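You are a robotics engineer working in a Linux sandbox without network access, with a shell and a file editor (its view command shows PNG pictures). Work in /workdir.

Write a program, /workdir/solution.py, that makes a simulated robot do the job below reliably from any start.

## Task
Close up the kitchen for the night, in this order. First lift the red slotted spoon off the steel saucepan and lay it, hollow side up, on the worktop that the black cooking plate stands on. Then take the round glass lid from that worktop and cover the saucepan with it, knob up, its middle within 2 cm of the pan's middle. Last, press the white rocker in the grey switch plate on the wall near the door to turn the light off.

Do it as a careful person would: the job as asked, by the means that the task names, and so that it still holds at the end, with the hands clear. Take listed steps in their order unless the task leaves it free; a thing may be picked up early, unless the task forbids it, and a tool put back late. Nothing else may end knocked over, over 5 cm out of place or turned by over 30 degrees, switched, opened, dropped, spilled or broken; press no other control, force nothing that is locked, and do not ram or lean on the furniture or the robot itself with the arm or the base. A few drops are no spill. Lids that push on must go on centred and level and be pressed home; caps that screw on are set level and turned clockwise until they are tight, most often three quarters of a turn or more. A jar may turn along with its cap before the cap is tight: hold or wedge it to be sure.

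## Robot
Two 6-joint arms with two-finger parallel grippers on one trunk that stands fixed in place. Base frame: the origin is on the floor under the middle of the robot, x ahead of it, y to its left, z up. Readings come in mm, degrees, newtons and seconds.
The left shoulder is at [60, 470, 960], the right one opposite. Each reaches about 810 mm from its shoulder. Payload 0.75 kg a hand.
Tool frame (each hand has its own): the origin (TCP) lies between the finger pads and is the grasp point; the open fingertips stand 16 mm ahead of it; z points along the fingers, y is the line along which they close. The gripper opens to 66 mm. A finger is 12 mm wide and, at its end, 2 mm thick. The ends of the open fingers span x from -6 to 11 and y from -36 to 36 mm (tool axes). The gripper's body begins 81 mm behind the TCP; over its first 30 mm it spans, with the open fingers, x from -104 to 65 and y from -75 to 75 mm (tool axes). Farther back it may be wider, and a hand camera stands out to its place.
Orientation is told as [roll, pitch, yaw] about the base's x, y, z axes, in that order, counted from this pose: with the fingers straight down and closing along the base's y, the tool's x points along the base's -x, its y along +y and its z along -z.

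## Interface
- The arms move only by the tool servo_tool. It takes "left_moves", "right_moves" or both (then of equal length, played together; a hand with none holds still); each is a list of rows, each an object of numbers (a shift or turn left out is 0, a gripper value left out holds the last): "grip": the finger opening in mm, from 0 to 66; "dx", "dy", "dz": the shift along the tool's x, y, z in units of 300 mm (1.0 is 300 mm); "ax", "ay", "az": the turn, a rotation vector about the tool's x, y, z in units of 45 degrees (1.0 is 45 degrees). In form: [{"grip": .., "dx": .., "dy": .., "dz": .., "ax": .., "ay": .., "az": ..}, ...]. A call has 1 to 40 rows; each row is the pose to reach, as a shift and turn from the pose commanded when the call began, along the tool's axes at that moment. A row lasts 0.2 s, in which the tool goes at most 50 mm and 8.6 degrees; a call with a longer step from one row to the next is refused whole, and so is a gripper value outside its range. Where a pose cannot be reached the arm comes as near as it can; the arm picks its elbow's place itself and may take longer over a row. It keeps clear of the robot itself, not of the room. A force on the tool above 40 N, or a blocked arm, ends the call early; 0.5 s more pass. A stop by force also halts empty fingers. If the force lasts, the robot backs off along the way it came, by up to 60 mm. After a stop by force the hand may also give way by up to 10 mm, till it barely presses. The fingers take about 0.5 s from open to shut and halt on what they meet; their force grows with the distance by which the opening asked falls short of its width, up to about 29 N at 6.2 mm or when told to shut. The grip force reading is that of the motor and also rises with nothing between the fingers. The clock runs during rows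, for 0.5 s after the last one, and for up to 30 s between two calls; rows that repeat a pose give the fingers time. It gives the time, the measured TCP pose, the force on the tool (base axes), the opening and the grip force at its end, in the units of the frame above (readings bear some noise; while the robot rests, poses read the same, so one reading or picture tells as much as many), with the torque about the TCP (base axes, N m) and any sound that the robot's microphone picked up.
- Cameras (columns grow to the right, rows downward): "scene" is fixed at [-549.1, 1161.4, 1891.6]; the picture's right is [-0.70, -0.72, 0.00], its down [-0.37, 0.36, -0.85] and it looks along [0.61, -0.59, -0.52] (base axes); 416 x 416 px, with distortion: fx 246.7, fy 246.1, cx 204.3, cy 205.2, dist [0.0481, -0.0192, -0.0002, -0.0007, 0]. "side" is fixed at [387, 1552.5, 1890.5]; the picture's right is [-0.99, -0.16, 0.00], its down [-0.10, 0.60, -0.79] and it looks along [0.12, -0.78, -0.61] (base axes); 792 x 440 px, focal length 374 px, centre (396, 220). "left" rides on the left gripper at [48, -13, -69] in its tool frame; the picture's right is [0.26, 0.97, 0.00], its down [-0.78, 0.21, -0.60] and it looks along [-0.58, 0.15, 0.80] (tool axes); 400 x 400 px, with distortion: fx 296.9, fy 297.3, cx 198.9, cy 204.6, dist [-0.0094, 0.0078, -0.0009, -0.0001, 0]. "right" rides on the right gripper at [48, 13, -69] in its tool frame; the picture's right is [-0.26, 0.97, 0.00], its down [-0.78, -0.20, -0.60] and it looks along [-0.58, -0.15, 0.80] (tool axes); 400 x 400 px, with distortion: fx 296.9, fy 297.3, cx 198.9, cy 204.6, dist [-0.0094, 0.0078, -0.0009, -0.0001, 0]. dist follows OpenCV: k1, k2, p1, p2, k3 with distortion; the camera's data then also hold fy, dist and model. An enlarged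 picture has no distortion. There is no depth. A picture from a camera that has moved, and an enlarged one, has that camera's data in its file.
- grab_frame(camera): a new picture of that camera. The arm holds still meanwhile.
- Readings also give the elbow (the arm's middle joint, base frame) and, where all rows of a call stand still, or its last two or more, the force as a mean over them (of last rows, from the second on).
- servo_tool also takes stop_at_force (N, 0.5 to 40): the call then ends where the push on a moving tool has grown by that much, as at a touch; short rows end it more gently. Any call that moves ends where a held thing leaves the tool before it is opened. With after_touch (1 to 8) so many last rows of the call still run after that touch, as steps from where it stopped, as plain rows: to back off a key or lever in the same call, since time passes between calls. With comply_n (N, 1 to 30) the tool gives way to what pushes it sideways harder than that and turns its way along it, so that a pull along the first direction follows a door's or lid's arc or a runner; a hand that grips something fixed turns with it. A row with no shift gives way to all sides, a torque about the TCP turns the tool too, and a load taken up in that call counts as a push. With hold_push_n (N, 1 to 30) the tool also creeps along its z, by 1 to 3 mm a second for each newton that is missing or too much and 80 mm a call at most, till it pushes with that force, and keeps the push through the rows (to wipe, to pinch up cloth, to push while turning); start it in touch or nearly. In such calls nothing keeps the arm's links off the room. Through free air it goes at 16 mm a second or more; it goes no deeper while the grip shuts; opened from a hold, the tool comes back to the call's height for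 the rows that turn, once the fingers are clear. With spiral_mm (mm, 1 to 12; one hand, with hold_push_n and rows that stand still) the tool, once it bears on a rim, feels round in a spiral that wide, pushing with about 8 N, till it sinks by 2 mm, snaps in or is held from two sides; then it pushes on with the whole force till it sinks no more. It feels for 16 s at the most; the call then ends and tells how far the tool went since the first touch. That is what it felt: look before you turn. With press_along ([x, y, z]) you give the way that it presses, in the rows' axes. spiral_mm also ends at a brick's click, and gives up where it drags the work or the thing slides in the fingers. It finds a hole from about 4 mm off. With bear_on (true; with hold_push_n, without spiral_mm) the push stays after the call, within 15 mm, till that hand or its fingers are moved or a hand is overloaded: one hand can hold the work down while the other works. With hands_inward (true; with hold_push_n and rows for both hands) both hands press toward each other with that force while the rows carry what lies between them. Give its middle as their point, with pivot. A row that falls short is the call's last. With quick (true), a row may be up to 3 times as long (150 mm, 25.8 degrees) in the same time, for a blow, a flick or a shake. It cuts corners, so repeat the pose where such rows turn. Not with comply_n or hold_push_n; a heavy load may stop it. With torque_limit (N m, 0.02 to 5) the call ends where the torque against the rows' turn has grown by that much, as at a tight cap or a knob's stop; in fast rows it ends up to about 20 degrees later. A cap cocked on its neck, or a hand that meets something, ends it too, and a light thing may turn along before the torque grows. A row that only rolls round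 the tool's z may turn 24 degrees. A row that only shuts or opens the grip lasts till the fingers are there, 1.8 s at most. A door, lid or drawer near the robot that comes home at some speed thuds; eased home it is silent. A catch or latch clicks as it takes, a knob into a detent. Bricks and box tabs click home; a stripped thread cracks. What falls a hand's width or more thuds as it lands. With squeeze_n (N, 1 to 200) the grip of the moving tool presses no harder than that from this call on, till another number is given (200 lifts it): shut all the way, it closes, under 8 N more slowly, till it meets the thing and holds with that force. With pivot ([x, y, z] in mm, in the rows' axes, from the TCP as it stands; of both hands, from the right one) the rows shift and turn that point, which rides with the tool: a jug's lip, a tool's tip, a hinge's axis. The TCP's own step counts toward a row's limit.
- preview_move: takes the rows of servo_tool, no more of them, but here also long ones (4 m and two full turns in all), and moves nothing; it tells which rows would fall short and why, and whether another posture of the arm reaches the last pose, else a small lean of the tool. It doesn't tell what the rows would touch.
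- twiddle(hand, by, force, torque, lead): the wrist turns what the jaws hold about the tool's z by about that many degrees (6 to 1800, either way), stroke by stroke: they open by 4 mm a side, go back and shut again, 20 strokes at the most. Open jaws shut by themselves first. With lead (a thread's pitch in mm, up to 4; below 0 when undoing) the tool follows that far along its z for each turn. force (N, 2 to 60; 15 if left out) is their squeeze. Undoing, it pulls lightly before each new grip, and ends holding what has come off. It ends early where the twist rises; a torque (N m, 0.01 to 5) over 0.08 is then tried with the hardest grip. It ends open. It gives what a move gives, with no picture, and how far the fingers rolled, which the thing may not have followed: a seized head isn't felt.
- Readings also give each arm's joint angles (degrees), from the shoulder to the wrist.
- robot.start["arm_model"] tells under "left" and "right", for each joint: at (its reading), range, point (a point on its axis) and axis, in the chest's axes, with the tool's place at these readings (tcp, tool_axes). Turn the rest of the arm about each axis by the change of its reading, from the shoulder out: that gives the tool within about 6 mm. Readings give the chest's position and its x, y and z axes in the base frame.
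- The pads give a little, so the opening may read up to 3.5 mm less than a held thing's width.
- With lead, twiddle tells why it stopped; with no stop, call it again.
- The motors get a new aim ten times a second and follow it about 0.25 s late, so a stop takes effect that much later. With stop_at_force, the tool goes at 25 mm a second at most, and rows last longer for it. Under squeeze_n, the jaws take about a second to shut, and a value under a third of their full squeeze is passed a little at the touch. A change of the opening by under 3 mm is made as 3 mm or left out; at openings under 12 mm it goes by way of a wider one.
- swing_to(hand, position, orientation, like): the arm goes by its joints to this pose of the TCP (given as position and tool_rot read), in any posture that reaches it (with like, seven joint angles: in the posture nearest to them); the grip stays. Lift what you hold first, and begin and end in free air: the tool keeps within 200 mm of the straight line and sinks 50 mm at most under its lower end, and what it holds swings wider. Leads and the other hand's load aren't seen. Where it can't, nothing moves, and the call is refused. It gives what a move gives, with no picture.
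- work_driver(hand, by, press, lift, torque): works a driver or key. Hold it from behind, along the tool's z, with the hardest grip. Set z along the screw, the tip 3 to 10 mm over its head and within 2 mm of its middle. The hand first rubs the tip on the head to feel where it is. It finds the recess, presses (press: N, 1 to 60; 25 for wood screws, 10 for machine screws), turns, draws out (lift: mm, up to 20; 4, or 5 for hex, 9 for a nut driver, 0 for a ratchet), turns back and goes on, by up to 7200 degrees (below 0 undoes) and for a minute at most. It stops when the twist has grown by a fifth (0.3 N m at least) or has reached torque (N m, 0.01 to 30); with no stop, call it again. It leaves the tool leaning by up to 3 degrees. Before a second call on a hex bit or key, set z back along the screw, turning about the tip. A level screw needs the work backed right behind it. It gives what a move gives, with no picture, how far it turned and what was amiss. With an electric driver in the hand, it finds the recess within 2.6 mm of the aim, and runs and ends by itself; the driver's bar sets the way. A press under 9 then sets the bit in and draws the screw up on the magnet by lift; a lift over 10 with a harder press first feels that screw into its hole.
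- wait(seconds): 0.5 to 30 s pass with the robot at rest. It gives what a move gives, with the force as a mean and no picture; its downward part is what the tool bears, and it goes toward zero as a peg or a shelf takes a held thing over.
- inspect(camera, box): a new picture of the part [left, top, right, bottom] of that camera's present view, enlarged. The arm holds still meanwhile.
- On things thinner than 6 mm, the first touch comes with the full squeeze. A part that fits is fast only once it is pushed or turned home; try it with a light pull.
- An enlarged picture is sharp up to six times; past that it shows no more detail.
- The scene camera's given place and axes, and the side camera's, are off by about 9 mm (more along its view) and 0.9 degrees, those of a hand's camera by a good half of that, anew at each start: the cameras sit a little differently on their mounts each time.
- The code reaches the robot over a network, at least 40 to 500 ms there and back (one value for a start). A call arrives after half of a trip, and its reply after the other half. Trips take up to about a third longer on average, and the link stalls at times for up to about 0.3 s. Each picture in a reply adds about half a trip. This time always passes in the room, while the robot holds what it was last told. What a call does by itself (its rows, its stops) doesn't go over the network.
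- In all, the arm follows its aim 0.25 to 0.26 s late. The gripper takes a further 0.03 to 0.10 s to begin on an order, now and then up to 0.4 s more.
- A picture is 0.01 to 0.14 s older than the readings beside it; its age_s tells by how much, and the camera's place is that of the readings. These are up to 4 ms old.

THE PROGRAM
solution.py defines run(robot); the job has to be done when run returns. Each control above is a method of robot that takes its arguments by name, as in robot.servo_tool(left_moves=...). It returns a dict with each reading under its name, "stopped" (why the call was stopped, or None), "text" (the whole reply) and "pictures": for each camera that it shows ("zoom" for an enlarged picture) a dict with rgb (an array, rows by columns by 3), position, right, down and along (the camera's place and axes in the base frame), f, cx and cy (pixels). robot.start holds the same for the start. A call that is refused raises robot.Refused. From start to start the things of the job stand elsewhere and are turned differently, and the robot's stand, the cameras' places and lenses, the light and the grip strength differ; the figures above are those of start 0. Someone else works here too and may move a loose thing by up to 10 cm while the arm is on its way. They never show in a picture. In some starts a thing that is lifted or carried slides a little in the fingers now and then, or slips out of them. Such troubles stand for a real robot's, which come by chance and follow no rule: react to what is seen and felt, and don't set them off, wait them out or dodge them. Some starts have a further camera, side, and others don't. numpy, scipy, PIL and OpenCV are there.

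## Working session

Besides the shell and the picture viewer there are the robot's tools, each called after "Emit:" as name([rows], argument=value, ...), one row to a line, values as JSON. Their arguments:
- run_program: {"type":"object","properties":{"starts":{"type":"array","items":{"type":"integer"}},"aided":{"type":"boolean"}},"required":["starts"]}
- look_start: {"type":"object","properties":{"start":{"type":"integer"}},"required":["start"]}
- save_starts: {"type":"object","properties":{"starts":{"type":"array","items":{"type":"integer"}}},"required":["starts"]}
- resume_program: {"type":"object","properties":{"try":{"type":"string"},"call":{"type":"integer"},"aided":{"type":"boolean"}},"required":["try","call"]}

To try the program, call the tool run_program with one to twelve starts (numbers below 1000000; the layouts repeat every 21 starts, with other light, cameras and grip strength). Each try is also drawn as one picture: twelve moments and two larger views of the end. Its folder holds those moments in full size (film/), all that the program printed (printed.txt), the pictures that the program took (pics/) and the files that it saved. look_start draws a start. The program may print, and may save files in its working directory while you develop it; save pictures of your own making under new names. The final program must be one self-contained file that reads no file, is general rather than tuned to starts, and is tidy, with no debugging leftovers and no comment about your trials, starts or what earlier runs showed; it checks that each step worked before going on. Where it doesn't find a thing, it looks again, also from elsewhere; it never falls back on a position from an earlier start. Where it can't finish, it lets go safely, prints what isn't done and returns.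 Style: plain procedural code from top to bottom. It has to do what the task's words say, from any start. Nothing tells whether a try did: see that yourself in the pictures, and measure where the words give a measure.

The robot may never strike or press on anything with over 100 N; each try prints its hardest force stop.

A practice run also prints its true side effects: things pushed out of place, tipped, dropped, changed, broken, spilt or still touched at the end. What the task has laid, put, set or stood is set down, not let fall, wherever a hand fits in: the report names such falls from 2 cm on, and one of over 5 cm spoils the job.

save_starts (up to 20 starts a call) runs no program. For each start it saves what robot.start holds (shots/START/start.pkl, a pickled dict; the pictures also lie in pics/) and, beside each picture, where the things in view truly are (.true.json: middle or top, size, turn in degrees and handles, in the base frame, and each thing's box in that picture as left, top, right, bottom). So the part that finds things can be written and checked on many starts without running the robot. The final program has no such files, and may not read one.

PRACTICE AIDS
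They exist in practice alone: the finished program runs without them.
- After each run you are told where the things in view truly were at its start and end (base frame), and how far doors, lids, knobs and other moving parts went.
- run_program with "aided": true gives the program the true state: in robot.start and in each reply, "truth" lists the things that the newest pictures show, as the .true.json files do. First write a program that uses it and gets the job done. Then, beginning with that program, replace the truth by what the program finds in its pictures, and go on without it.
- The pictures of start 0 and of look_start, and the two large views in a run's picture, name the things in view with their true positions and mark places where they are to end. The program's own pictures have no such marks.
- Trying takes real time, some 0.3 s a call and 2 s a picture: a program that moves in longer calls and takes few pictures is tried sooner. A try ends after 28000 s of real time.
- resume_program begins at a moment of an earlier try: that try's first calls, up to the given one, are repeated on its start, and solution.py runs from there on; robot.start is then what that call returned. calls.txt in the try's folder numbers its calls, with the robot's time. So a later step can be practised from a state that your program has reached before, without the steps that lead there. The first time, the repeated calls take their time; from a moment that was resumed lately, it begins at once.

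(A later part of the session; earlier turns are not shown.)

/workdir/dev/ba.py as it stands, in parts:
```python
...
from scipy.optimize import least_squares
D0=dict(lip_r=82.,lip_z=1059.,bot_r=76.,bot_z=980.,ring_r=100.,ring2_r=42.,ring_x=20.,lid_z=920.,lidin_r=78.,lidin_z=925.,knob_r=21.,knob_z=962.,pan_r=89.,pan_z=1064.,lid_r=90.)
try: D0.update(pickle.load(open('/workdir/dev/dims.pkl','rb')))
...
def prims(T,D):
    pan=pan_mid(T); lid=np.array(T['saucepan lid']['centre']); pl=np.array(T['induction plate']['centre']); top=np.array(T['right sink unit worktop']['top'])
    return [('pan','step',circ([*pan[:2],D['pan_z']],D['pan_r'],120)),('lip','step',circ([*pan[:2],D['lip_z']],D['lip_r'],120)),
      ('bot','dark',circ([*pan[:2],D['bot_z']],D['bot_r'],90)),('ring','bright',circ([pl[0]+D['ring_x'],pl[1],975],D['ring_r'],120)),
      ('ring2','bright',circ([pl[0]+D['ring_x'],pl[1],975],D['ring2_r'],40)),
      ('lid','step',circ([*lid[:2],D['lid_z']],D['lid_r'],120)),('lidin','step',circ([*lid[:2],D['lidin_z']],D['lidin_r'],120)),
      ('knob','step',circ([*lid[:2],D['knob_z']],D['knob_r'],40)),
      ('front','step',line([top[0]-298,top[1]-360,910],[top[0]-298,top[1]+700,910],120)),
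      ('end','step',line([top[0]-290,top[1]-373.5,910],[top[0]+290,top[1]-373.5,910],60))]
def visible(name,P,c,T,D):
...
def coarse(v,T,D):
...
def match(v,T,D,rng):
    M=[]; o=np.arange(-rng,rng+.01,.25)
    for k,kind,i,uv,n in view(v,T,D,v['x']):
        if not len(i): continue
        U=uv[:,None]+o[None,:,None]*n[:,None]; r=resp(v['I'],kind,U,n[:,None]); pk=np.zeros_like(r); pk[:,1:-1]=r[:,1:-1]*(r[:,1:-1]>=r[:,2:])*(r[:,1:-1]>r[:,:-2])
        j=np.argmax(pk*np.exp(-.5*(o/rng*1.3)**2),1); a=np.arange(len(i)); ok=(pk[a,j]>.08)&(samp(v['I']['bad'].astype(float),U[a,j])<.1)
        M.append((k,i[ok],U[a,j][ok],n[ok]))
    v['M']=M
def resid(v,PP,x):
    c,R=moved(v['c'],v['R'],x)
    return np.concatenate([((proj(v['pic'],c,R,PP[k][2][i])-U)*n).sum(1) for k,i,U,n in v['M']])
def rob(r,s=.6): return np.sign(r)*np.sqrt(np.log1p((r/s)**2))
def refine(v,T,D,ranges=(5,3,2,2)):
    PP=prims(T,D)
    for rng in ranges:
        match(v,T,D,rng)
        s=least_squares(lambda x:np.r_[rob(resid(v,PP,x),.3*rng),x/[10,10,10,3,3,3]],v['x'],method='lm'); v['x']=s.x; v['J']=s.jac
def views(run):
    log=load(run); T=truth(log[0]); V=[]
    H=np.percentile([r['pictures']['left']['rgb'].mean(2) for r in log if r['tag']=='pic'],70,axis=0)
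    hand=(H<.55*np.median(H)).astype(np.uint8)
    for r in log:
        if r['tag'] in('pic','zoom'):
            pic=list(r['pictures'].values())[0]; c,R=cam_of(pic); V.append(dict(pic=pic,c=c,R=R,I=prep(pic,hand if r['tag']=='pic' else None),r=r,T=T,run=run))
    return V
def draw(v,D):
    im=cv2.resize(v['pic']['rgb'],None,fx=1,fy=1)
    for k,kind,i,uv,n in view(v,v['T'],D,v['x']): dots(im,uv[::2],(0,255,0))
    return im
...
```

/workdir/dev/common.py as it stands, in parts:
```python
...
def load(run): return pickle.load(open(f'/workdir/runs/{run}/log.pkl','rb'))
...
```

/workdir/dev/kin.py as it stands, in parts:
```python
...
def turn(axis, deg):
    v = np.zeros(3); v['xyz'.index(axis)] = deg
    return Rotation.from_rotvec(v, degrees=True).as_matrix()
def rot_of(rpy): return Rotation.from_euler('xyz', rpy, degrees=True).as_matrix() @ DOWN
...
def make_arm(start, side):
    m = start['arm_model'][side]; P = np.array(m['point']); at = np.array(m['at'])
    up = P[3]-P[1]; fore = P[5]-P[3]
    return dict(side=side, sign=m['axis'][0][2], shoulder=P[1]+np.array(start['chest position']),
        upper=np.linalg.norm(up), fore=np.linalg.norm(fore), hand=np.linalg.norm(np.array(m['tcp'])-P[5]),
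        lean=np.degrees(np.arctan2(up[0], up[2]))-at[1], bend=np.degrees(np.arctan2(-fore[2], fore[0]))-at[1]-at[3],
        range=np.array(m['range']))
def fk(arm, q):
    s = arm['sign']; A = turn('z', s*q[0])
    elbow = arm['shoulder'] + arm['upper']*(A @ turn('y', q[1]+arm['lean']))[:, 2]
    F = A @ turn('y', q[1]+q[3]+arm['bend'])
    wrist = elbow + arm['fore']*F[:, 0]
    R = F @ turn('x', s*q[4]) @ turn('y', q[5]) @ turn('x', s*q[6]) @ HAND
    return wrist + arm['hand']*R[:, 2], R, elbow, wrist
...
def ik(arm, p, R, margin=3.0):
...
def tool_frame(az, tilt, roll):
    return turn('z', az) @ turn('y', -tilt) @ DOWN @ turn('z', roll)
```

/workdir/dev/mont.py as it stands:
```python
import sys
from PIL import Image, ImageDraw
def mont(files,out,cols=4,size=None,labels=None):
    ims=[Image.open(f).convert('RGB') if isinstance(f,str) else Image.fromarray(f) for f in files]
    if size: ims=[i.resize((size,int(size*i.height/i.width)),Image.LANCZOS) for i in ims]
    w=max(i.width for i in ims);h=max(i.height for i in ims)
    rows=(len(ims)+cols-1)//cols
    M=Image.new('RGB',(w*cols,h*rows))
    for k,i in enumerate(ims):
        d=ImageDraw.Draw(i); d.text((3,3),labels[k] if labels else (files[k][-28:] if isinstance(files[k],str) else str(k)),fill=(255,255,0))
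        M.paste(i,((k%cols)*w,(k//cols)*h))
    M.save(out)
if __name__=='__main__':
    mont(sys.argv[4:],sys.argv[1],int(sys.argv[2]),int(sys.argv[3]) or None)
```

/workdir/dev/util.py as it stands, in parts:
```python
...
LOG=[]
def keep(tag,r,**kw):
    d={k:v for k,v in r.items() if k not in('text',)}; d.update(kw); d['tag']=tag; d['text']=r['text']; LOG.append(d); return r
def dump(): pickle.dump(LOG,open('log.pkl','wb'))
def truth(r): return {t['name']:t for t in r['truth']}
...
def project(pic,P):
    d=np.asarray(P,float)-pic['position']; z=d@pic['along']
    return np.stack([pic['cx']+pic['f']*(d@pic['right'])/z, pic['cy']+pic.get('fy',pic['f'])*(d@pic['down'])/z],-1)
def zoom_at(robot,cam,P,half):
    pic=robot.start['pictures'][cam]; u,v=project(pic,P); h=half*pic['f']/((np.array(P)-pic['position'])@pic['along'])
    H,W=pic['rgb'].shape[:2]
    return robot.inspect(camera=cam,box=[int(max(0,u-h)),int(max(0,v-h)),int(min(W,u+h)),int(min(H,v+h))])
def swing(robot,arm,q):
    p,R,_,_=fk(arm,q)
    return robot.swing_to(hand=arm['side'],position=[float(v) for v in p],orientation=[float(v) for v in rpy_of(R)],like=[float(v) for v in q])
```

View /tmp/a.png

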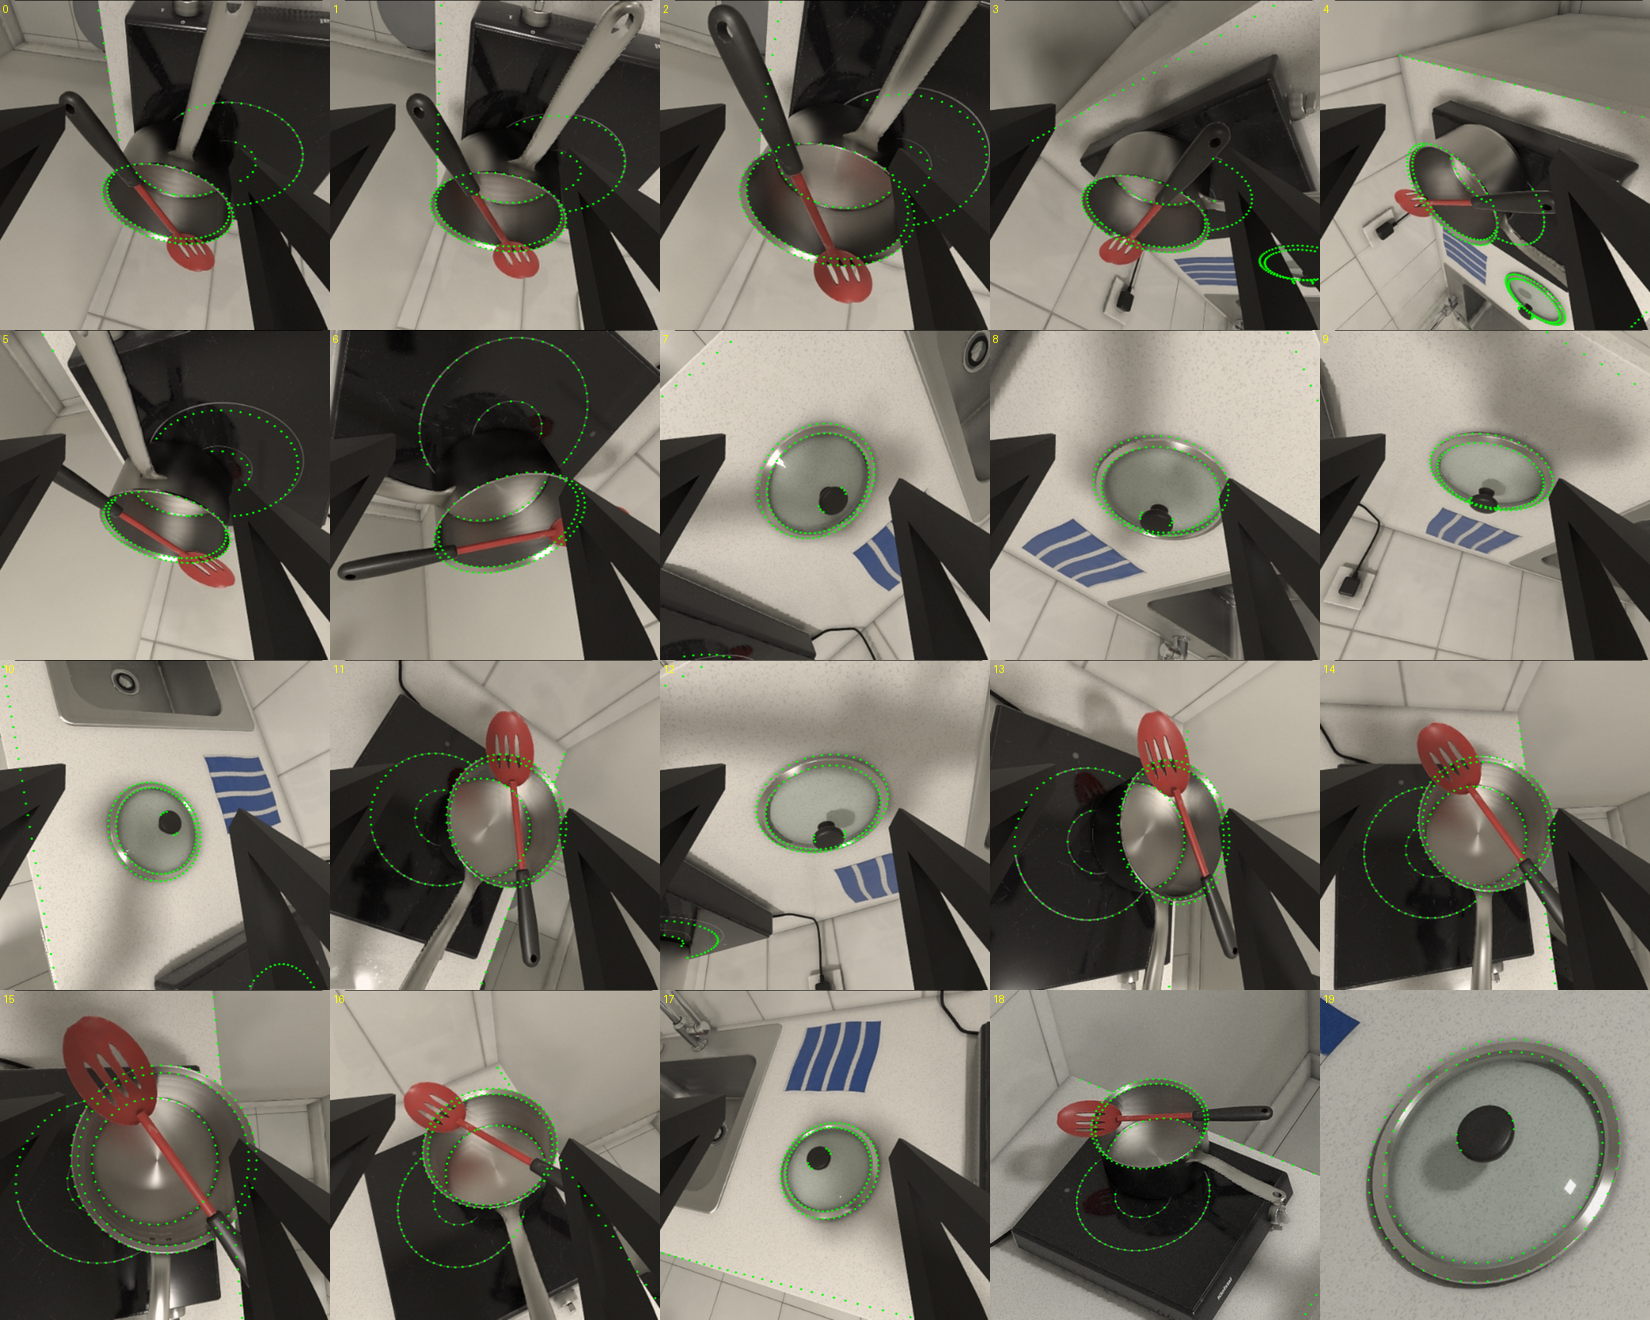

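```bash
cd /workdir; cat > dev/errfit.py <<'E'
from common import *
from scipy.optimize import least_squares
def torques(arm,q):
    p,R,e,w=fk(arm,q); S=arm['shoulder']; s=arm['sign']; A=turn('z',s*q[0]); F=A@turn('y',q[1]+q[3]+arm['bend'])
    y=A[:,1]; ax4=s*F[:,0]; ax5=(F@turn('x',s*q[4]))[:,1]; ax6=s*R[:,2]; g=np.array([0,0,-9.81e-3])
    m=[(.8,S+(e-S)*.7),(.75,(e+w)/2),(.85,w+R[:,2]*85-R[:,0]*12)]
    tq=lambda ax,o,k:sum(mm*np.cross(c-o,g)@ax for mm,c in m[k:])
    return np.array([0,tq(y,S,0),0,tq(y,e,1),tq(ax4,w,2),tq(ax5,w,2),tq(ax6,w,2)])
IDX=[0,1,3,4,5,6]
def model(v,arm,th):
    q=np.array(v['r']['q'],float); p0,R0,_,_=fk(arm,q); t=v['tq']; d=np.zeros(7)
    d[IDX]=th[:6]+th[12:18]*t[IDX]+th[18:24]*np.tanh(t[IDX]/np.array([1,.2,.1,.03,.03,.01]))+th[24:30]*v['dir'][IDX]
    p,R,_,_=fk(arm,q+d); cl=R0.T@(v['c']-p0); Rl=R0.T@v['R']
    c=p+R@(cl+th[6:9]); Rc=R@Rotation.from_rotvec(th[9:12],degrees=True).as_matrix()@Rl
    return np.r_[c-v['c'],Rotation.from_matrix(Rc@v['R'].T).as_rotvec(degrees=True)]
def annotate(V,arm):
    for v in V:
        v['tq']=torques(arm,v['r']['q'])
    log=load(V[0]['run']); prev=np.array(log[0]['left_joint angles'])
    for v in V:
        v['dir']=np.tanh((v['r']['q']-prev)/1.); prev=v['r']['q']
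def fit(V,arm,sig,floor=(1.,.25)):
    Ls=[]
    for v in V:
        Hm=v['J'].T@v['J']-np.diag(1/np.array([10,10,10,3,3,3.])**2)*.99
        C=np.linalg.inv(Hm)*4+np.diag([floor[0]**2]*3+[floor[1]**2]*3); Ls.append(np.linalg.cholesky(np.linalg.inv(C)).T)
    def f(th):
        out=[]
        for v,L in zip(V,Ls):
            r=L@(model(v,arm,th)-v['x']); n=r@r; out.append(r*np.sqrt(8*np.log1p(n/8)/n))
        return np.r_[np.concatenate(out),th/sig]
    s=least_squares(f,np.zeros(30),x_scale=sig,method='lm'); return s.x,np.sqrt(np.diag(np.linalg.inv(s.jac.T@s.jac))),s.cost,[np.linalg.norm(L@(model(v,arm,s.x)-v['x'])) for v,L in zip(V,Ls)]
BASE=[1,1,1,3,3,3]+[5]*3+[.5]*3
if __name__=='__main__':
  A=pickle.load(open('/workdir/dev/ba.pkl','rb'))
  for run in sorted({v['run'] for v in A}):
    V=[v for v in A if v['run']==run and v['r']['tag']=='pic']; arm=make_arm(load(run)[0],'left'); annotate(V,arm)
    for name,sig in (('off',BASE+[1e-4]*18),('off+flex',BASE+[1e-4,.3,.5,3,3,10]+[1e-4]*12),('all',BASE+[1e-4,.3,.5,3,3,10]+[1e-4,.5,.5,1,1,1]+[1]*6)):
        th,sd,cost,n=fit(V,arm,np.array(sig,float)); print(run,name,'cost',round(cost,1),'median',np.median(n).round(2))
        print(th.reshape(5,6)); 
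    print(sd.reshape(5,6)); print(np.round(n,1))
E
time python3 dev/errfit.py
```

```text
004_start2 off cost 236.7 median 6.08
[[-1.07 -0.21  0.44  2.73 -0.45 -3.04]
 [ 1.06  4.89  5.77  0.25 -0.34  0.05]
 [ 0.    0.   -0.   -0.    0.    0.  ]
 [ 0.   -0.    0.    0.   -0.    0.  ]
 [ 0.   -0.    0.    0.    0.    0.  ]]
004_start2 off+flex cost 236.1 median 5.93
[[-1.05 -0.21  0.7   2.71 -0.54 -3.  ]
 [ 1.2   4.85  5.38  0.25 -0.34  0.05]
 [ 0.    0.   -0.05 -0.14  0.04  3.66]
 [ 0.   -0.    0.    0.   -0.    0.  ]
 [ 0.   -0.    0.    0.    0.    0.  ]]
004_start2 all cost 235.1 median 5.79
[[-1.05 -0.19  0.73  2.73 -0.5  -2.96]
 [ 1.14  4.8   5.41  0.26 -0.35  0.05]
 [ 0.    0.01 -0.11 -0.45  0.05 -0.97]
 [ 0.   -0.05  0.18  0.09 -0.06  0.2 ]
 [ 0.03 -0.03  0.02  0.02  0.02  0.05]]
[[0.08 0.48 0.71 0.11 0.98 0.51]
 [0.43 0.62 0.98 0.09 0.09 0.49]
 [0.   0.03 0.18 0.63 0.71 6.02]
 [0.   0.45 0.47 0.13 0.95 0.2 ]
 [0.04 0.05 0.06 0.07 0.07 0.09]]
[ 3.3  8.9  3.8  5.7  9.4 10.   5.9  7.9  6.9  4.5 10.3  2.2  2.4  1.6  7.8  7.6  8.9  3.9  3.3 15.6 11.1  1.7  1.   3.3 10.2 12.9  7.6  2.3  2.4  1.8  1.9  1.9  4.2 11.9  9.2 15. ]
004_start44 off cost 185.0 median 3.49
[[-1.21  0.01  0.16  2.8  -0.25 -3.62]
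 [ 1.88 -1.31 -2.49 -0.39 -0.38  0.1 ]
 [ 0.   -0.   -0.    0.    0.    0.  ]
 [ 0.    0.    0.    0.   -0.    0.  ]
 [ 0.    0.   -0.   -0.    0.    0.  ]]
004_start44 off+flex cost 184.0 median 3.24
[[-1.2   0.1   0.69  2.8  -0.29 -3.58]
 [ 1.94 -1.36 -2.54 -0.4  -0.4   0.1 ]
 [ 0.   -0.02 -0.14  0.13  0.05  2.93]
 [ 0.    0.    0.    0.   -0.    0.  ]
 [ 0.   -0.   -0.   -0.    0.    0.  ]]
004_start44 all cost 182.4 median 3.24
[[-1.21  0.09  0.55  2.8  -0.35 -3.6 ]
 [ 2.02 -1.32 -2.73 -0.39 -0.39  0.1 ]
 [ 0.   -0.02 -0.13 -0.2   0.25 -0.65]
 [ 0.    0.02  0.14  0.05 -0.04  0.12]
 [-0.01 -0.    0.01 -0.03  0.08  0.1 ]]
[[0.06 0.48 0.67 0.09 0.98 0.5 ]
 [0.4  0.58 0.93 0.08 0.09 0.49]
 [0.   0.03 0.16 0.61 0.65 5.77]
 [0.   0.45 0.46 0.12 0.95 0.18]
 [0.04 0.05 0.05 0.07 0.06 0.08]]
[ 1.9  0.9  3.3  3.6  5.6  3.   2.2  1.3  8.   5.   7.   3.1  2.1  1.1  5.5  8.5 11.   3.4  4.4 11.7 16.9  1.9  1.9  5.2  1.9  3.2  2.   2.7  1.9  3.   2.3 12.5  8.3 12.6  9.5  1.9]
real	0m19.069s
user	0m18.517s
sys	0m0.220s
```

```bash
cd /workdir; python3 - <<'E'
import re
s=open('dev/ba.py').read()
s=s.replace("lid_r=90.)","lid_r=90.,front=298.,end=373.5,ring_z=975.)")
s=s.replace("top[0]-298","top[0]-D['front']").replace("top[1]-373.5","top[1]-D['end']").replace("pl[1],975]","pl[1],D['ring_z']]")
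open('dev/ba.py','w').write(s)
E
cat > dev/ba2.py <<'E'
from ba import *
import errfit
def cost(v,D):
    match(v,v['T'],D,2); r=resid(v,prims(v['T'],D),v['x']); return np.exp(-.5*(r/.6)**2).sum()
def dims(V,D,free):
    A=np.eye(len(free))*1e-2; b=np.zeros(len(free))
    for v in V:
        match(v,v['T'],D,3); r0=resid(v,prims(v['T'],D),v['x']); w=1/np.sqrt(1+(r0/1.)**2)
        Jd=np.stack([(resid(v,prims(v['T'],{**D,k:D[k]+.1}),v['x'])-r0)/.1 for k in free],1)*w[:,None]
        PP=prims(v['T'],D); Jx=np.stack([(resid(v,PP,v['x']+e*.01)-r0)/.01 for e in np.eye(6)],1)*w[:,None]
        Pr=np.diag(1/np.array([1.5,1.5,1.5,.3,.3,.3])**2); Hi=np.linalg.inv(Jx.T@Jx+Pr); K=Jd.T@Jx@Hi
        A+=Jd.T@Jd-K@Jx.T@Jd; b+=Jd.T@(r0*w)-K@(Jx.T@(r0*w)+Pr@(v['x']-v['x0']))
    for k,x in zip(free,-np.linalg.solve(A,b)): D[k]+=x
def refine0(v,D,ranges):
    T=v['T'];PP=prims(T,D)
    for rng in ranges:
        match(v,T,D,rng)
        s=least_squares(lambda x:np.r_[rob(resid(v,PP,x),.3*rng),(x-v['x0'])/[3,3,3,.7,.7,.7]],v['x'],method='lm'); v['x']=s.x
        J=s.jac[:-6]; v['J']=np.vstack([J,np.diag(1/np.array([10,10,10,3,3,3.]))])
D=dict(D0); D.update(bot_r=78,bot_z=979); runs=sys.argv[1:]; G={}
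old=pickle.load(open('dev/ba.pkl','rb'))
for run in runs:
    V=[v for v in views(run) if v['r']['tag']=='pic']; O=[v for v in old if v['run']==run and v['r']['tag']=='pic']
    for k,v in enumerate(V):
        if O: v['x']=O[k]['x']; v['J']=O[k]['J']
        else: v['x']=coarse(v,v['T'],D); refine(v,v['T'],D)
    arm=make_arm(load(run)[0],'left'); errfit.annotate(V,arm); G[run]=(V,arm)
sig=np.array(errfit.BASE+[1e-4,.3,.5,3,3,10]+[1e-4]*12)
for it in range(4):
    for run,(V,arm) in G.items():
        th,sd,c,n=errfit.fit(V,arm,sig); print(run,round(c),th[:18],flush=True)
        for v in V:
            v['x0']=errfit.model(v,arm,th); v['x']=v['x0'].copy(); refine0(v,D,(4,3,2))
    AV=sum([g[0] for g in G.values()],[])
    for k in range(3): dims(AV,D,[k for k in D if k not in('pan_z','lid_r','ring_z')])
    print({k:round(float(x),1) for k,x in D.items()},flush=True)
pickle.dump(D,open('dev/dims.pkl','wb'))
pickle.dump([{k:v[k] for k in('c','R','x','x0','J','run','pic','r','T')} for v in AV],open('dev/ba.pkl','wb'))
for v in AV[:36]: r=resid(v,prims(v['T'],D),v['x']); print(v['x']-v['x0'],len(r),np.median(abs(r)).round(2))
mont([draw(v,D) for v in AV[:40:2]][:20],'/tmp/a.png',5,330)
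E
time python3 dev/ba2.py 004_start2 004_start44 004_start0 004_start23
```

```text
004_start2 236 [-1.05 -0.21  0.7   2.71 -0.54 -3.    1.2   4.85  5.38  0.25 -0.34  0.05  0.    0.   -0.05 -0.14  0.04  3.66]
004_start44 184 [-1.2   0.1   0.69  2.8  -0.29 -3.58  1.94 -1.36 -2.54 -0.4  -0.4   0.1   0.   -0.02 -0.14  0.13  0.05  2.93]
004_start0 252 [ 1.82  0.25 -0.55 -4.24  0.67 -0.05  3.11 -2.39 -1.6  -0.54 -0.21  0.01  0.   -0.01  0.12  0.27 -0.46 -8.76]
004_start23 169 [-1.1  -0.12  0.63  2.85 -0.48 -3.7  -0.71  1.47 -5.93 -0.34 -0.13  0.09  0.   -0.01 -0.04  0.07 -0.13  1.57]
{'lip_r': 83.4, 'lip_z': 1058.2, 'bot_r': 79.7, 'bot_z': 981.5, 'ring_r': 102.1, 'ring2_r': 43.3, 'ring_x': 19.3, 'lid_z': 919.5, 'lidin_r': 78.7, 'lidin_z': 921.2, 'knob_r': 20.1, 'knob_z': 962.4, 'pan_r': 88.4, 'pan_z': 1064.0, 'lid_r': 90.0, 'front': 298.6, 'end': 375.2, 'ring_z': 975.0}
004_start2 82 [-1.25 -0.37  1.45  2.91 -0.43 -3.42  1.89  6.05  6.47  0.26 -0.48  0.05  0.    0.   -0.22 -0.24 -0.52  1.91]
004_start44 78 [-1.3  -0.09  1.38  2.89 -0.29 -3.76  1.93 -0.73 -2.54 -0.36 -0.42  0.1   0.   -0.01 -0.27 -0.03 -0.39  2.13]
004_start0 99 [ 1.9   1.05 -0.46 -4.47  0.71 -0.1   4.63 -2.89 -2.74 -0.57 -0.34  0.02  0.   -0.09  0.   -0.18 -0.1  -5.2 ]
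004_start23 76 [-1.22 -0.11  1.05  2.95 -0.18 -3.81 -0.76  2.21 -5.26 -0.28 -0.16  0.09  0.   -0.01 -0.19 -0.02 -0.6   1.12]
{'lip_r': 83.6, 'lip_z': 1058.1, 'bot_r': 81.6, 'bot_z': 980.4, 'ring_r': 102.0, 'ring2_r': 43.2, 'ring_x': 19.2, 'lid_z': 919.3, 'lidin_r': 79.2, 'lidin_z': 919.6, 'knob_r': 20.1, 'knob_z': 962.4, 'pan_r': 88.5, 'pan_z': 1064.0, 'lid_r': 90.0, 'front': 299.6, 'end': 376.0, 'ring_z': 975.0}
004_start2 47 [-1.19  0.25  1.45  2.92 -0.14 -3.31  2.05  5.87  5.81  0.28 -0.51  0.04  0.   -0.01 -0.39 -0.16 -0.25  1.25]
004_start44 50 [-1.37  0.19  1.46  2.99  0.02 -3.68  1.16 -0.73 -2.06 -0.35 -0.38  0.1   0.   -0.01 -0.43  0.09 -0.15  0.27]
004_start0 128 [ 1.91  2.36 -0.94 -4.56  1.09  0.15  5.27 -3.01 -3.36 -0.45 -0.59  0.04  0.   -0.22 -0.01 -0.51 -0.46 -1.47]
004_start23 48 [-1.19  0.49  1.04  2.96  0.14 -3.7  -0.9   2.06 -5.82 -0.24 -0.15  0.09  0.   -0.02 -0.37 -0.05 -0.28  0.24]
{'lip_r': 83.3, 'lip_z': 1058.2, 'bot_r': 81.6, 'bot_z': 980.2, 'ring_r': 101.9, 'ring2_r': 43.1, 'ring_x': 19.3, 'lid_z': 918.7, 'lidin_r': 79.3, 'lidin_z': 918.6, 'knob_r': 20.1, 'knob_z': 962.0, 'pan_r': 88.2, 'pan_z': 1064.0, 'lid_r': 90.0, 'front': 299.8, 'end': 375.9, 'ring_z': 975.0}
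004_start2 46 [-1.25  0.11  1.49  3.01 -0.28 -3.32  2.17  5.62  5.53  0.26 -0.49  0.05  0.   -0.   -0.35 -0.17 -0.18  0.19]
004_start44 47 [-1.41  0.14  1.48  3.06 -0.09 -3.64  1.29 -1.01 -2.51 -0.35 -0.38  0.1   0.   -0.01 -0.39  0.01 -0.19  1.02]
004_start0 148 [ 2.05  2.42 -1.08 -4.81  1.    0.6   6.06 -3.31 -4.45 -0.24 -0.71  0.04  0.   -0.21  0.04 -1.09 -0.68  5.9 ]
004_start23 44 [-1.24  0.39  1.06  3.04 -0.01 -3.68 -0.74  1.8  -6.21 -0.25 -0.14  0.09  0.   -0.01 -0.34 -0.11 -0.22  0.08]
{'lip_r': 83.5, 'lip_z': 1058.1, 'bot_r': 81.7, 'bot_z': 980.1, 'ring_r': 101.9, 'ring2_r': 43.1, 'ring_x': 19.1, 'lid_z': 918.7, 'lidin_r': 79.3, 'lidin_z': 918.5, 'knob_r': 20.1, 'knob_z': 962.1, 'pan_r': 88.4, 'pan_z': 1064.0, 'lid_r': 90.0, 'front': 300.0, 'end': 376.2, 'ring_z': 975.0}
[ 1.03  0.52 -0.14 -0.13  0.11 -0.  ] 265 0.27
[ 0.66 -0.73  0.26  0.01  0.07  0.14] 239 0.26
[ 0.5   0.15  0.4  -0.06  0.03 -0.03] 251 0.26
[ 0.29 -0.07  0.51 -0.05  0.05 -0.05] 227 0.26
[-0.05  0.48  0.58  0.03  0.03 -0.23] 216 0.27
[-0.68 -0.37 -2.71  0.17 -0.34 -0.04] 342 0.5
[ 0.88  0.86 -0.78 -0.13 -0.04  0.04] 244 0.28
[ 1.    1.64 -1.71 -0.13 -0.11 -0.04] 289 0.29
[ 4.47 -1.66 -2.42  0.38  0.48  0.38] 520 0.52
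[ 0.63  0.22 -0.58 -0.06 -0.02  0.  ] 263 0.26
[ 2.47  1.8   0.01  0.03  0.26 -0.4 ] 256 0.26
[ 0.63 -1.05 -1.16  0.19 -0.03 -0.17] 258 0.25
[ 0.06 -1.14 -0.5   0.21 -0.03  0.01] 260 0.25
[ 0.35 -2.12  0.05  0.36 -0.12  0.07] 287 0.25
[-1.    0.63  0.73 -0.24 -0.13  0.46] 251 0.25
[-0.68 -0.02 -0.06 -0.19 -0.27  0.04] 211 0.5
[-2.36 -0.17 -0.13 -0.13 -0.48 -0.05] 217 0.5
[-0.25  4.9   0.51 -0.48 -0.01 -0.39] 275 0.25
[-0.52  0.85 -0.53 -0.23 -0.05  0.03] 233 0.5
[-0.09 -1.42  1.18  0.07  0.04  0.51] 244 0.25
[ 0.27 -1.21 -1.39  0.13 -0.07  0.32] 258 0.25
[-1.1  -2.43 -2.22  0.09  0.02  0.32] 284 0.25
[-0.12  0.65 -1.01 -0.12  0.02  0.02] 290 0.26
[-1.64 -1.13 -0.43  0.04 -0.33  0.14] 355 0.27
[ 0.25  2.16  0.86 -0.17  0.13 -0.14] 296 0.49
[-0.28  0.33  1.74 -0.06 -0.23  0.1 ] 265 0.25
[-2.6  -2.29 -1.37  0.23 -0.04  0.49] 247 0.26
[-0.34 -0.63 -1.52  0.02 -0.01  0.09] 330 0.26
[ 0.07  0.38 -0.69 -0.04  0.07 -0.06] 347 0.26
[ 2.09 -0.35 -0.56  0.05  0.48 -0.3 ] 308 0.27
[ 1.   -0.84 -0.48  0.16  0.32 -0.15] 301 0.28
[ 1.49  0.62 -1.17 -0.12  0.4  -0.11] 271 0.27
[-0.63  0.59 -1.71 -0.08 -0.04 -0.16] 322 0.26
[-0.34  2.21  0.92 -0.38 -0.28  0.18] 244 0.25
[ 0.57  0.6   1.05 -0.41 -0.32  0.71] 243 0.25
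[ 0.54 -1.54  0.27  0.06  0.    0.56] 227 0.25
real	2m11.046s
user	2m10.210s
sys	0m0.851s
```

View /tmp/a.png

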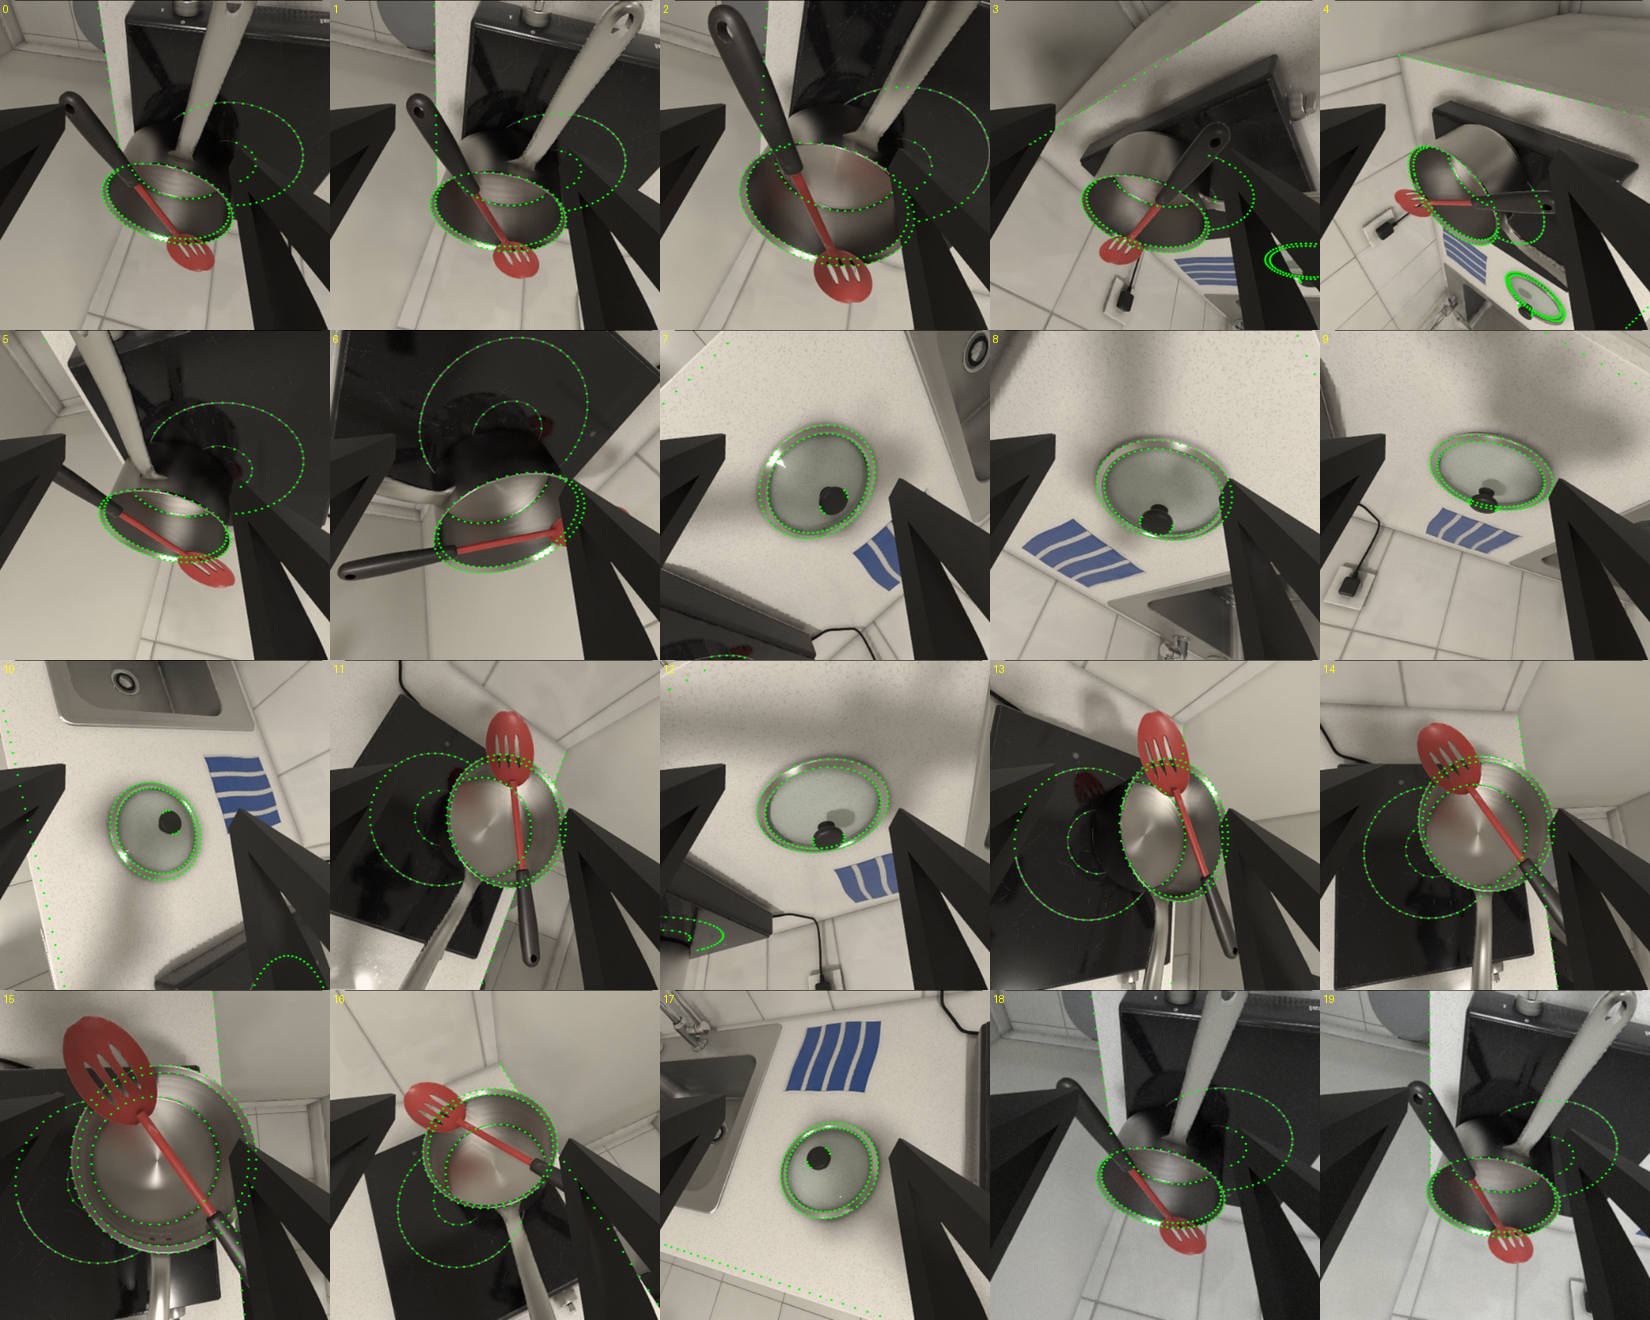

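```bash
cd /workdir; cat > dev/e2.py <<'E'
def take(arm,r):
    arm['q']=np.array(r[arm['side']+'_joint angles'])
    s=ik(arm,np.array(r[arm['side']+'_position']),rot_of(r[arm['side']+'_tool_rot']),-5)
    if s:
        q=min(s,key=lambda x:abs(x-arm['q']).max())
        if abs(q-arm['q']).max()<.15: arm['q']=(q+arm['q'])/2
def sw(robot,arm,q):
    r=keep('swing',swing(robot,arm,q),want=q); arm['cmd']=q.copy(); take(arm,r); return r
LAG=np.array([[.2,2.,0,.8,.4,.4,.3],[-.2,.15,0,-.1,-.4,-.3,-.3]])
def rows_for(arm,cmds,grip=None):
    p0,R0,_,_=fk(arm,arm['cmd']); rows=[]
    for c in cmds:
        p,R,_,_=fk(arm,c); d=R0.T@(p-p0)/300; a=Rotation.from_matrix(R0.T@R).as_rotvec(degrees=True)/45
        row=dict(zip(('dx','dy','dz','ax','ay','az'),map(float,np.r_[d,a])))
        if grip is not None: row['grip']=grip
        rows.append(row)
    return rows
def go(robot,arm,g,step=15,tag='go',**kw):
    q=arm['q']; p0,R0,_,_=fk(arm,q); p1,R1,_,_=fk(arm,g)
    n=int(max(1,np.ceil(np.linalg.norm(p1-p0)/step),np.ceil(np.degrees(Rotation.from_matrix(R0.T@R1).magnitude())/3.5)))
    lag=np.where(g-q>.08,LAG[1],np.where(g-q<-.08,LAG[0],g-arm['cmd']))
    cmds=[q+(g-q)*(k+1)/n-lag for k in range(n)]
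    before=q.copy(); c0=arm['cmd'].copy()
    r=robot.servo_tool(**{arm['side']+'_moves':rows_for(arm,cmds)},**kw); arm['cmd']=cmds[-1]; take(arm,r)
    keep(tag,r,want=g,cmd=arm['cmd'].copy(),q=arm['q'].copy(),before=before,cmd0=c0); return r
def near(arm,p,R):
    return min(ik(arm,np.array(p,float),R,1),key=lambda x:abs(x-arm['q']).max()+abs(x[4])*3)
def zoom(robot,arm,P,half):
    pic=robot.grab_frame(camera=arm['side'])['pictures'][arm['side']]; u,v=project(pic,P); h=half*pic['f']/((np.array(P)-pic['position'])@pic['along'])
    keep('zoom',robot.inspect(camera=arm['side'],box=[int(max(0,u-h)),int(max(0,v-h)),int(min(400,u+h)),int(min(400,v+h))]),q=arm['q'].copy())
def run(robot):
    s=robot.start; keep('start',s); T=truth(s); L=make_arm(s,'left'); take(L,s)
    a=np.radians(T['saucepan']['yaw']); pan=np.array(T['saucepan']['centre'])-83*np.array([np.cos(a),np.sin(a),0]); pan[2]=1064
    lid=np.array(T['saucepan lid']['handles'][0]); sp=np.array(T['slotted spoon']['centre'])
    az=np.degrees(np.arctan2(lid[1]-470,lid[0]-60)); u=np.array([np.cos(np.radians(az)),np.sin(np.radians(az)),0])
    sw(robot,L,near(L,[400,470,1220],tool_frame(0,30,0)))
    sw(robot,L,near(L,lid-u*150+[0,0,250],tool_frame(az,30,0)))
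    sw(robot,L,near(L,lid-u*170+[0,0,80],tool_frame(az,-5,0)))
    for g in (66,50,35,20,8,66):
        keep('grip',robot.servo_tool(left_moves=[{'grip':g}]*3)); keep('fingers',robot.grab_frame(camera='left'),width=LOG[-1]['left_gripper_width'])
        keep('fingerzoom',robot.inspect(camera='left',box=[40,60,360,380]),width=LOG[-2]['left_gripper_width'])
    sw(robot,L,near(L,lid-u*90+[0,0,5],tool_frame(az,50,0))); zoom(robot,L,lid-[0,0,25],100); zoom(robot,L,lid-[0,0,10],30)
    keep('zoom',zoom_at(robot,'side',lid-u*130+[0,0,50],200))
    rng=np.random.default_rng(0)
    for base,A in ((lid+[0,0,100],az),(pan+[-30,0,110],0)):
        sw(robot,L,near(L,np.array([60,470,1230])+450*np.array([np.cos(np.radians(A)),np.sin(np.radians(A)),0]),tool_frame(A,45,0)))
        sw(robot,L,near(L,base,tool_frame(A,50,0)))
        for k in range(12):
            p=base+rng.uniform(-1,1,3)*[20,30,35]*(1 if k%3 else .3); g=near(L,p,tool_frame(A,50,0)); out=[]
            for it in range(3):
                go(robot,L,g); out.append(np.round(fk(L,L['q'])[0]-p,1))
            print(out,np.round(L['q']-g,2))
    zoom(robot,L,sp,170)
    sw(robot,L,near(L,[450,600,1230],tool_frame(20,30,0)))
    y=np.radians(T['slotted spoon']['yaw']); d=np.array([np.cos(y),np.sin(y),0]); n=np.array([-d[1],d[0],0])
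    yaw=T['slotted spoon']['yaw']-90
    R=tool_frame(yaw+10,52,0)
    try:
        sw(robot,L,near(L,sp+n*170-d*60+[0,0,130],R))
        sw(robot,L,near(L,sp+n*170-d*60+[0,0,45],R)); zoom(robot,L,sp-d*80,90); zoom(robot,L,sp+d*80,90); zoom(robot,L,pan-[0,0,10],100)
    except Exception as e: print('no side view',e)
    dump()
E
cat dev/kin.py dev/util.py dev/e2.py > solution.py
```

```text
(no output)
```

Emit:
run_program(starts=[2], aided=true)

```text
start 2: the program ran to its end; ended at 98 s after 114 calls; force stops 0; side effects: none; picture: runs/005_start2/film.png
truly, at the start (base frame, mm): slotted spoon middle [592.0, 418.0, 1078.0], turned 31.0 degrees; right sink unit worktop top [588.0, 678.0, 910.0], turned -90.0 degrees; saucepan lid middle [489.0, 870.0, 939.0], turned -93.0 degrees; saucepan middle [530.0, 443.0, 1024.0], turned 171.0 degrees; light switch rocker middle [0.0, -635.0, 1243.0], turned to 7.0 degrees (shut -7.0, open 7.0); induction plate heat dial middle [397.0, 420.0, 947.0], turned to 210.0 degrees (shut 210.0, open 0.0); induction plate middle [573.0, 500.0, 942.0], turned -90.0 degrees
truly, at the end (base frame, mm): slotted spoon middle [592.0, 418.0, 1078.0], turned 31.0 degrees; right sink unit worktop top [588.0, 678.0, 910.0], turned -90.0 degrees; saucepan lid middle [489.0, 870.0, 939.0], turned -93.0 degrees; saucepan middle [530.0, 443.0, 1024.0], turned 171.0 degrees; light switch rocker middle [0.0, -635.0, 1243.0], turned to 7.0 degrees (shut -7.0, open 7.0); induction plate middle [573.0, 500.0, 942.0], turned -90.0 degrees; top sink unit drawer middle [525.0, 621.0, 787.0], slid to 0.0 (shut 0.0, open 475.0); induction plate cord middle [826.0, 669.0, 945.0]; induction plate plug middle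 [879.0, 700.0, 1080.0], turned -90.0 degrees
truly, parts that move: light switch rocker turns from -7 (shut) to 7 (open) degrees: 7 at the start, 7 to 7 on the way, 7 at the end; induction plate heat dial turns from 210 (shut) to 0 (open) degrees: 210 at the start, 210 to 210 on the way, 210 at the end; top sink unit drawer slides from 0 (shut) to 475 (open) mm: 0 at the start, 0 to 0 on the way, 0 at the end; second sink unit drawer slides from 0 (shut) to 475 (open) mm: 0 at the start, 0 to 0 on the way, 0 at the end
 0.3, -8.3]), array([ 0.6,  1.3, -2.9]), array([ 1.7, -1.2, -3.4])] [ 0.11  0.29  0.    0.08  0.43 -0.08 -0.29]
[array([-0. ,  0.2, -1.5]), array([-1.1,  1.3, -1.7]), array([-0.5,  0.7, -2.1])] [-0.05  0.17  0.    0.03 -0.13  0.03  0.27]
[array([ 0. ,  1. , -4.8]), array([ 0.8, -0.7, -5.1]), array([ 1.1, -1.1, -5. ])] [ 0.09  0.4   0.    0.09  0.36  0.11 -0.12]
[array([ 0. , -0.6, -6.4]), array([-1.2,  0.8, -4.7]), array([ 0.1,  0.2, -2.9])] [-0.04  0.26  0.   -0.01  0.15  0.12  0.12]
[array([-0.9,  0.2, -5.1]), array([ 0.2, -1.2, -2.6]), array([ 0.7, -0.7, -2.8])] [-0.01  0.13  0.    0.21  0.49 -0.11 -0.29]
[array([-1.2,  0.6, -1.9]), array([-0.4,  0.4, -2.5]), array([ 0.4, -0.7, -2. ])] [ 0.1   0.09  0.    0.14 -0.11 -0.03 -0.05]
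[array([ 0.4,  0.2, -0.7]), array([ 0.6, -0.2, -1.5]), array([ 0.5, -0.4, -1.9])] [ 0.06  0.17  0.   -0.   -0.01  0.07 -0.17]
[array([-1. , -0.6, -2.8]), array([-0.5, -0.1, -3.2]), array([ 0.9,  0.3, -0.6])] [ 0.14  0.17  0.   -0.12 -0.61 -0.11  0.34]
[array([ 0.1, -0.8, -5.3]), array([0.1, 1.7, 0.9]), array([-0.7,  1.1,  1. ])] [ 0.   -0.15  0.    0.04 -0.38  0.06  0.23]
[array([ 0.7,  0.5, -0.6]), array([ 0.5, -0.5, -1.5]), array([ 0.4, -0.6, -0.8])] [ 0.02  0.06  0.    0.08  0.14 -0.14 -0.51]
[array([-1. ,  1.6, -1.5]), array([-0.3, -1.6, -0.8]), array([0.8, 0.2, 0.3])] [ 0.01  0.06  0.   -0.02 -0.18 -0.24 -0.14]
[array([-0.9, -0.8, -2.9]), array([ 0. ,  1.1, -0.7]), array([ 0.4,  0.3, -0.9])] [ 0.16  0.16  0.   -0.1  -0.65  0.18  0.27]
[array([-0.3, -1.2, -1.1]), array([-0.6, -0.2, -0.3]), array([-0.4,  0. , -0. ])] [-0.14 -0.06  0.    0.06  0.44  0.01 -0.31]
[array([-0.4,  1.9,  1. ]), array([ 0.2, -1.2, -1.4]), array([ 0.1, -0.9, -3.4])] [ 0.04  0.29  0.   -0.03  0.25  0.36 -0.21]
[array([-1. ,  0.3, -2.1]), array([-0.2,  0.6, -0.6]), array([ 0.6, -2.6,  0.8])] [ 0.24  0.02  0.   -0.01  0.05 -0.35  0.54]
[array([-0.4,  0. ,  0.3]), array([-0.9,  0.4, -1.6]), array([-0.5, -0.6, -1.1])] [ 0.11  0.    0.    0.11 -0.11  0.11  0.39]
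[array([ 1.3, -1.2, -1.3]), array([ 0.4, -1.2, -2.1]), array([ 0.1,  0.1, -1.8])] [-0.04  0.07  0.    0.18  0.07 -0.1  -0.1 ]
[array([-1.3, -0.7, -2.6]), array([-0.2, -1.7, -0.1]), array([-0.5,  1.4, -0.4])] [-0.13 -0.08  0.    0.13 -0.05  0.05 -0.46]
[array([ 0.4, -0.9, -1.7]), array([-0.5,  1.4, -1.6]), array([-1.4,  0.4, -0.9])] [ 0.06 -0.07  0.    0.04 -0.33  0.49  0.25]
[array([-0.7,  0.7, -1.9]), array([ 0.4, -1.5, -0.4]), array([ 0.6,  0.5, -0.8])] [ 0.    0.13  0.   -0.04 -0.2  -0.01 -0.01]
```

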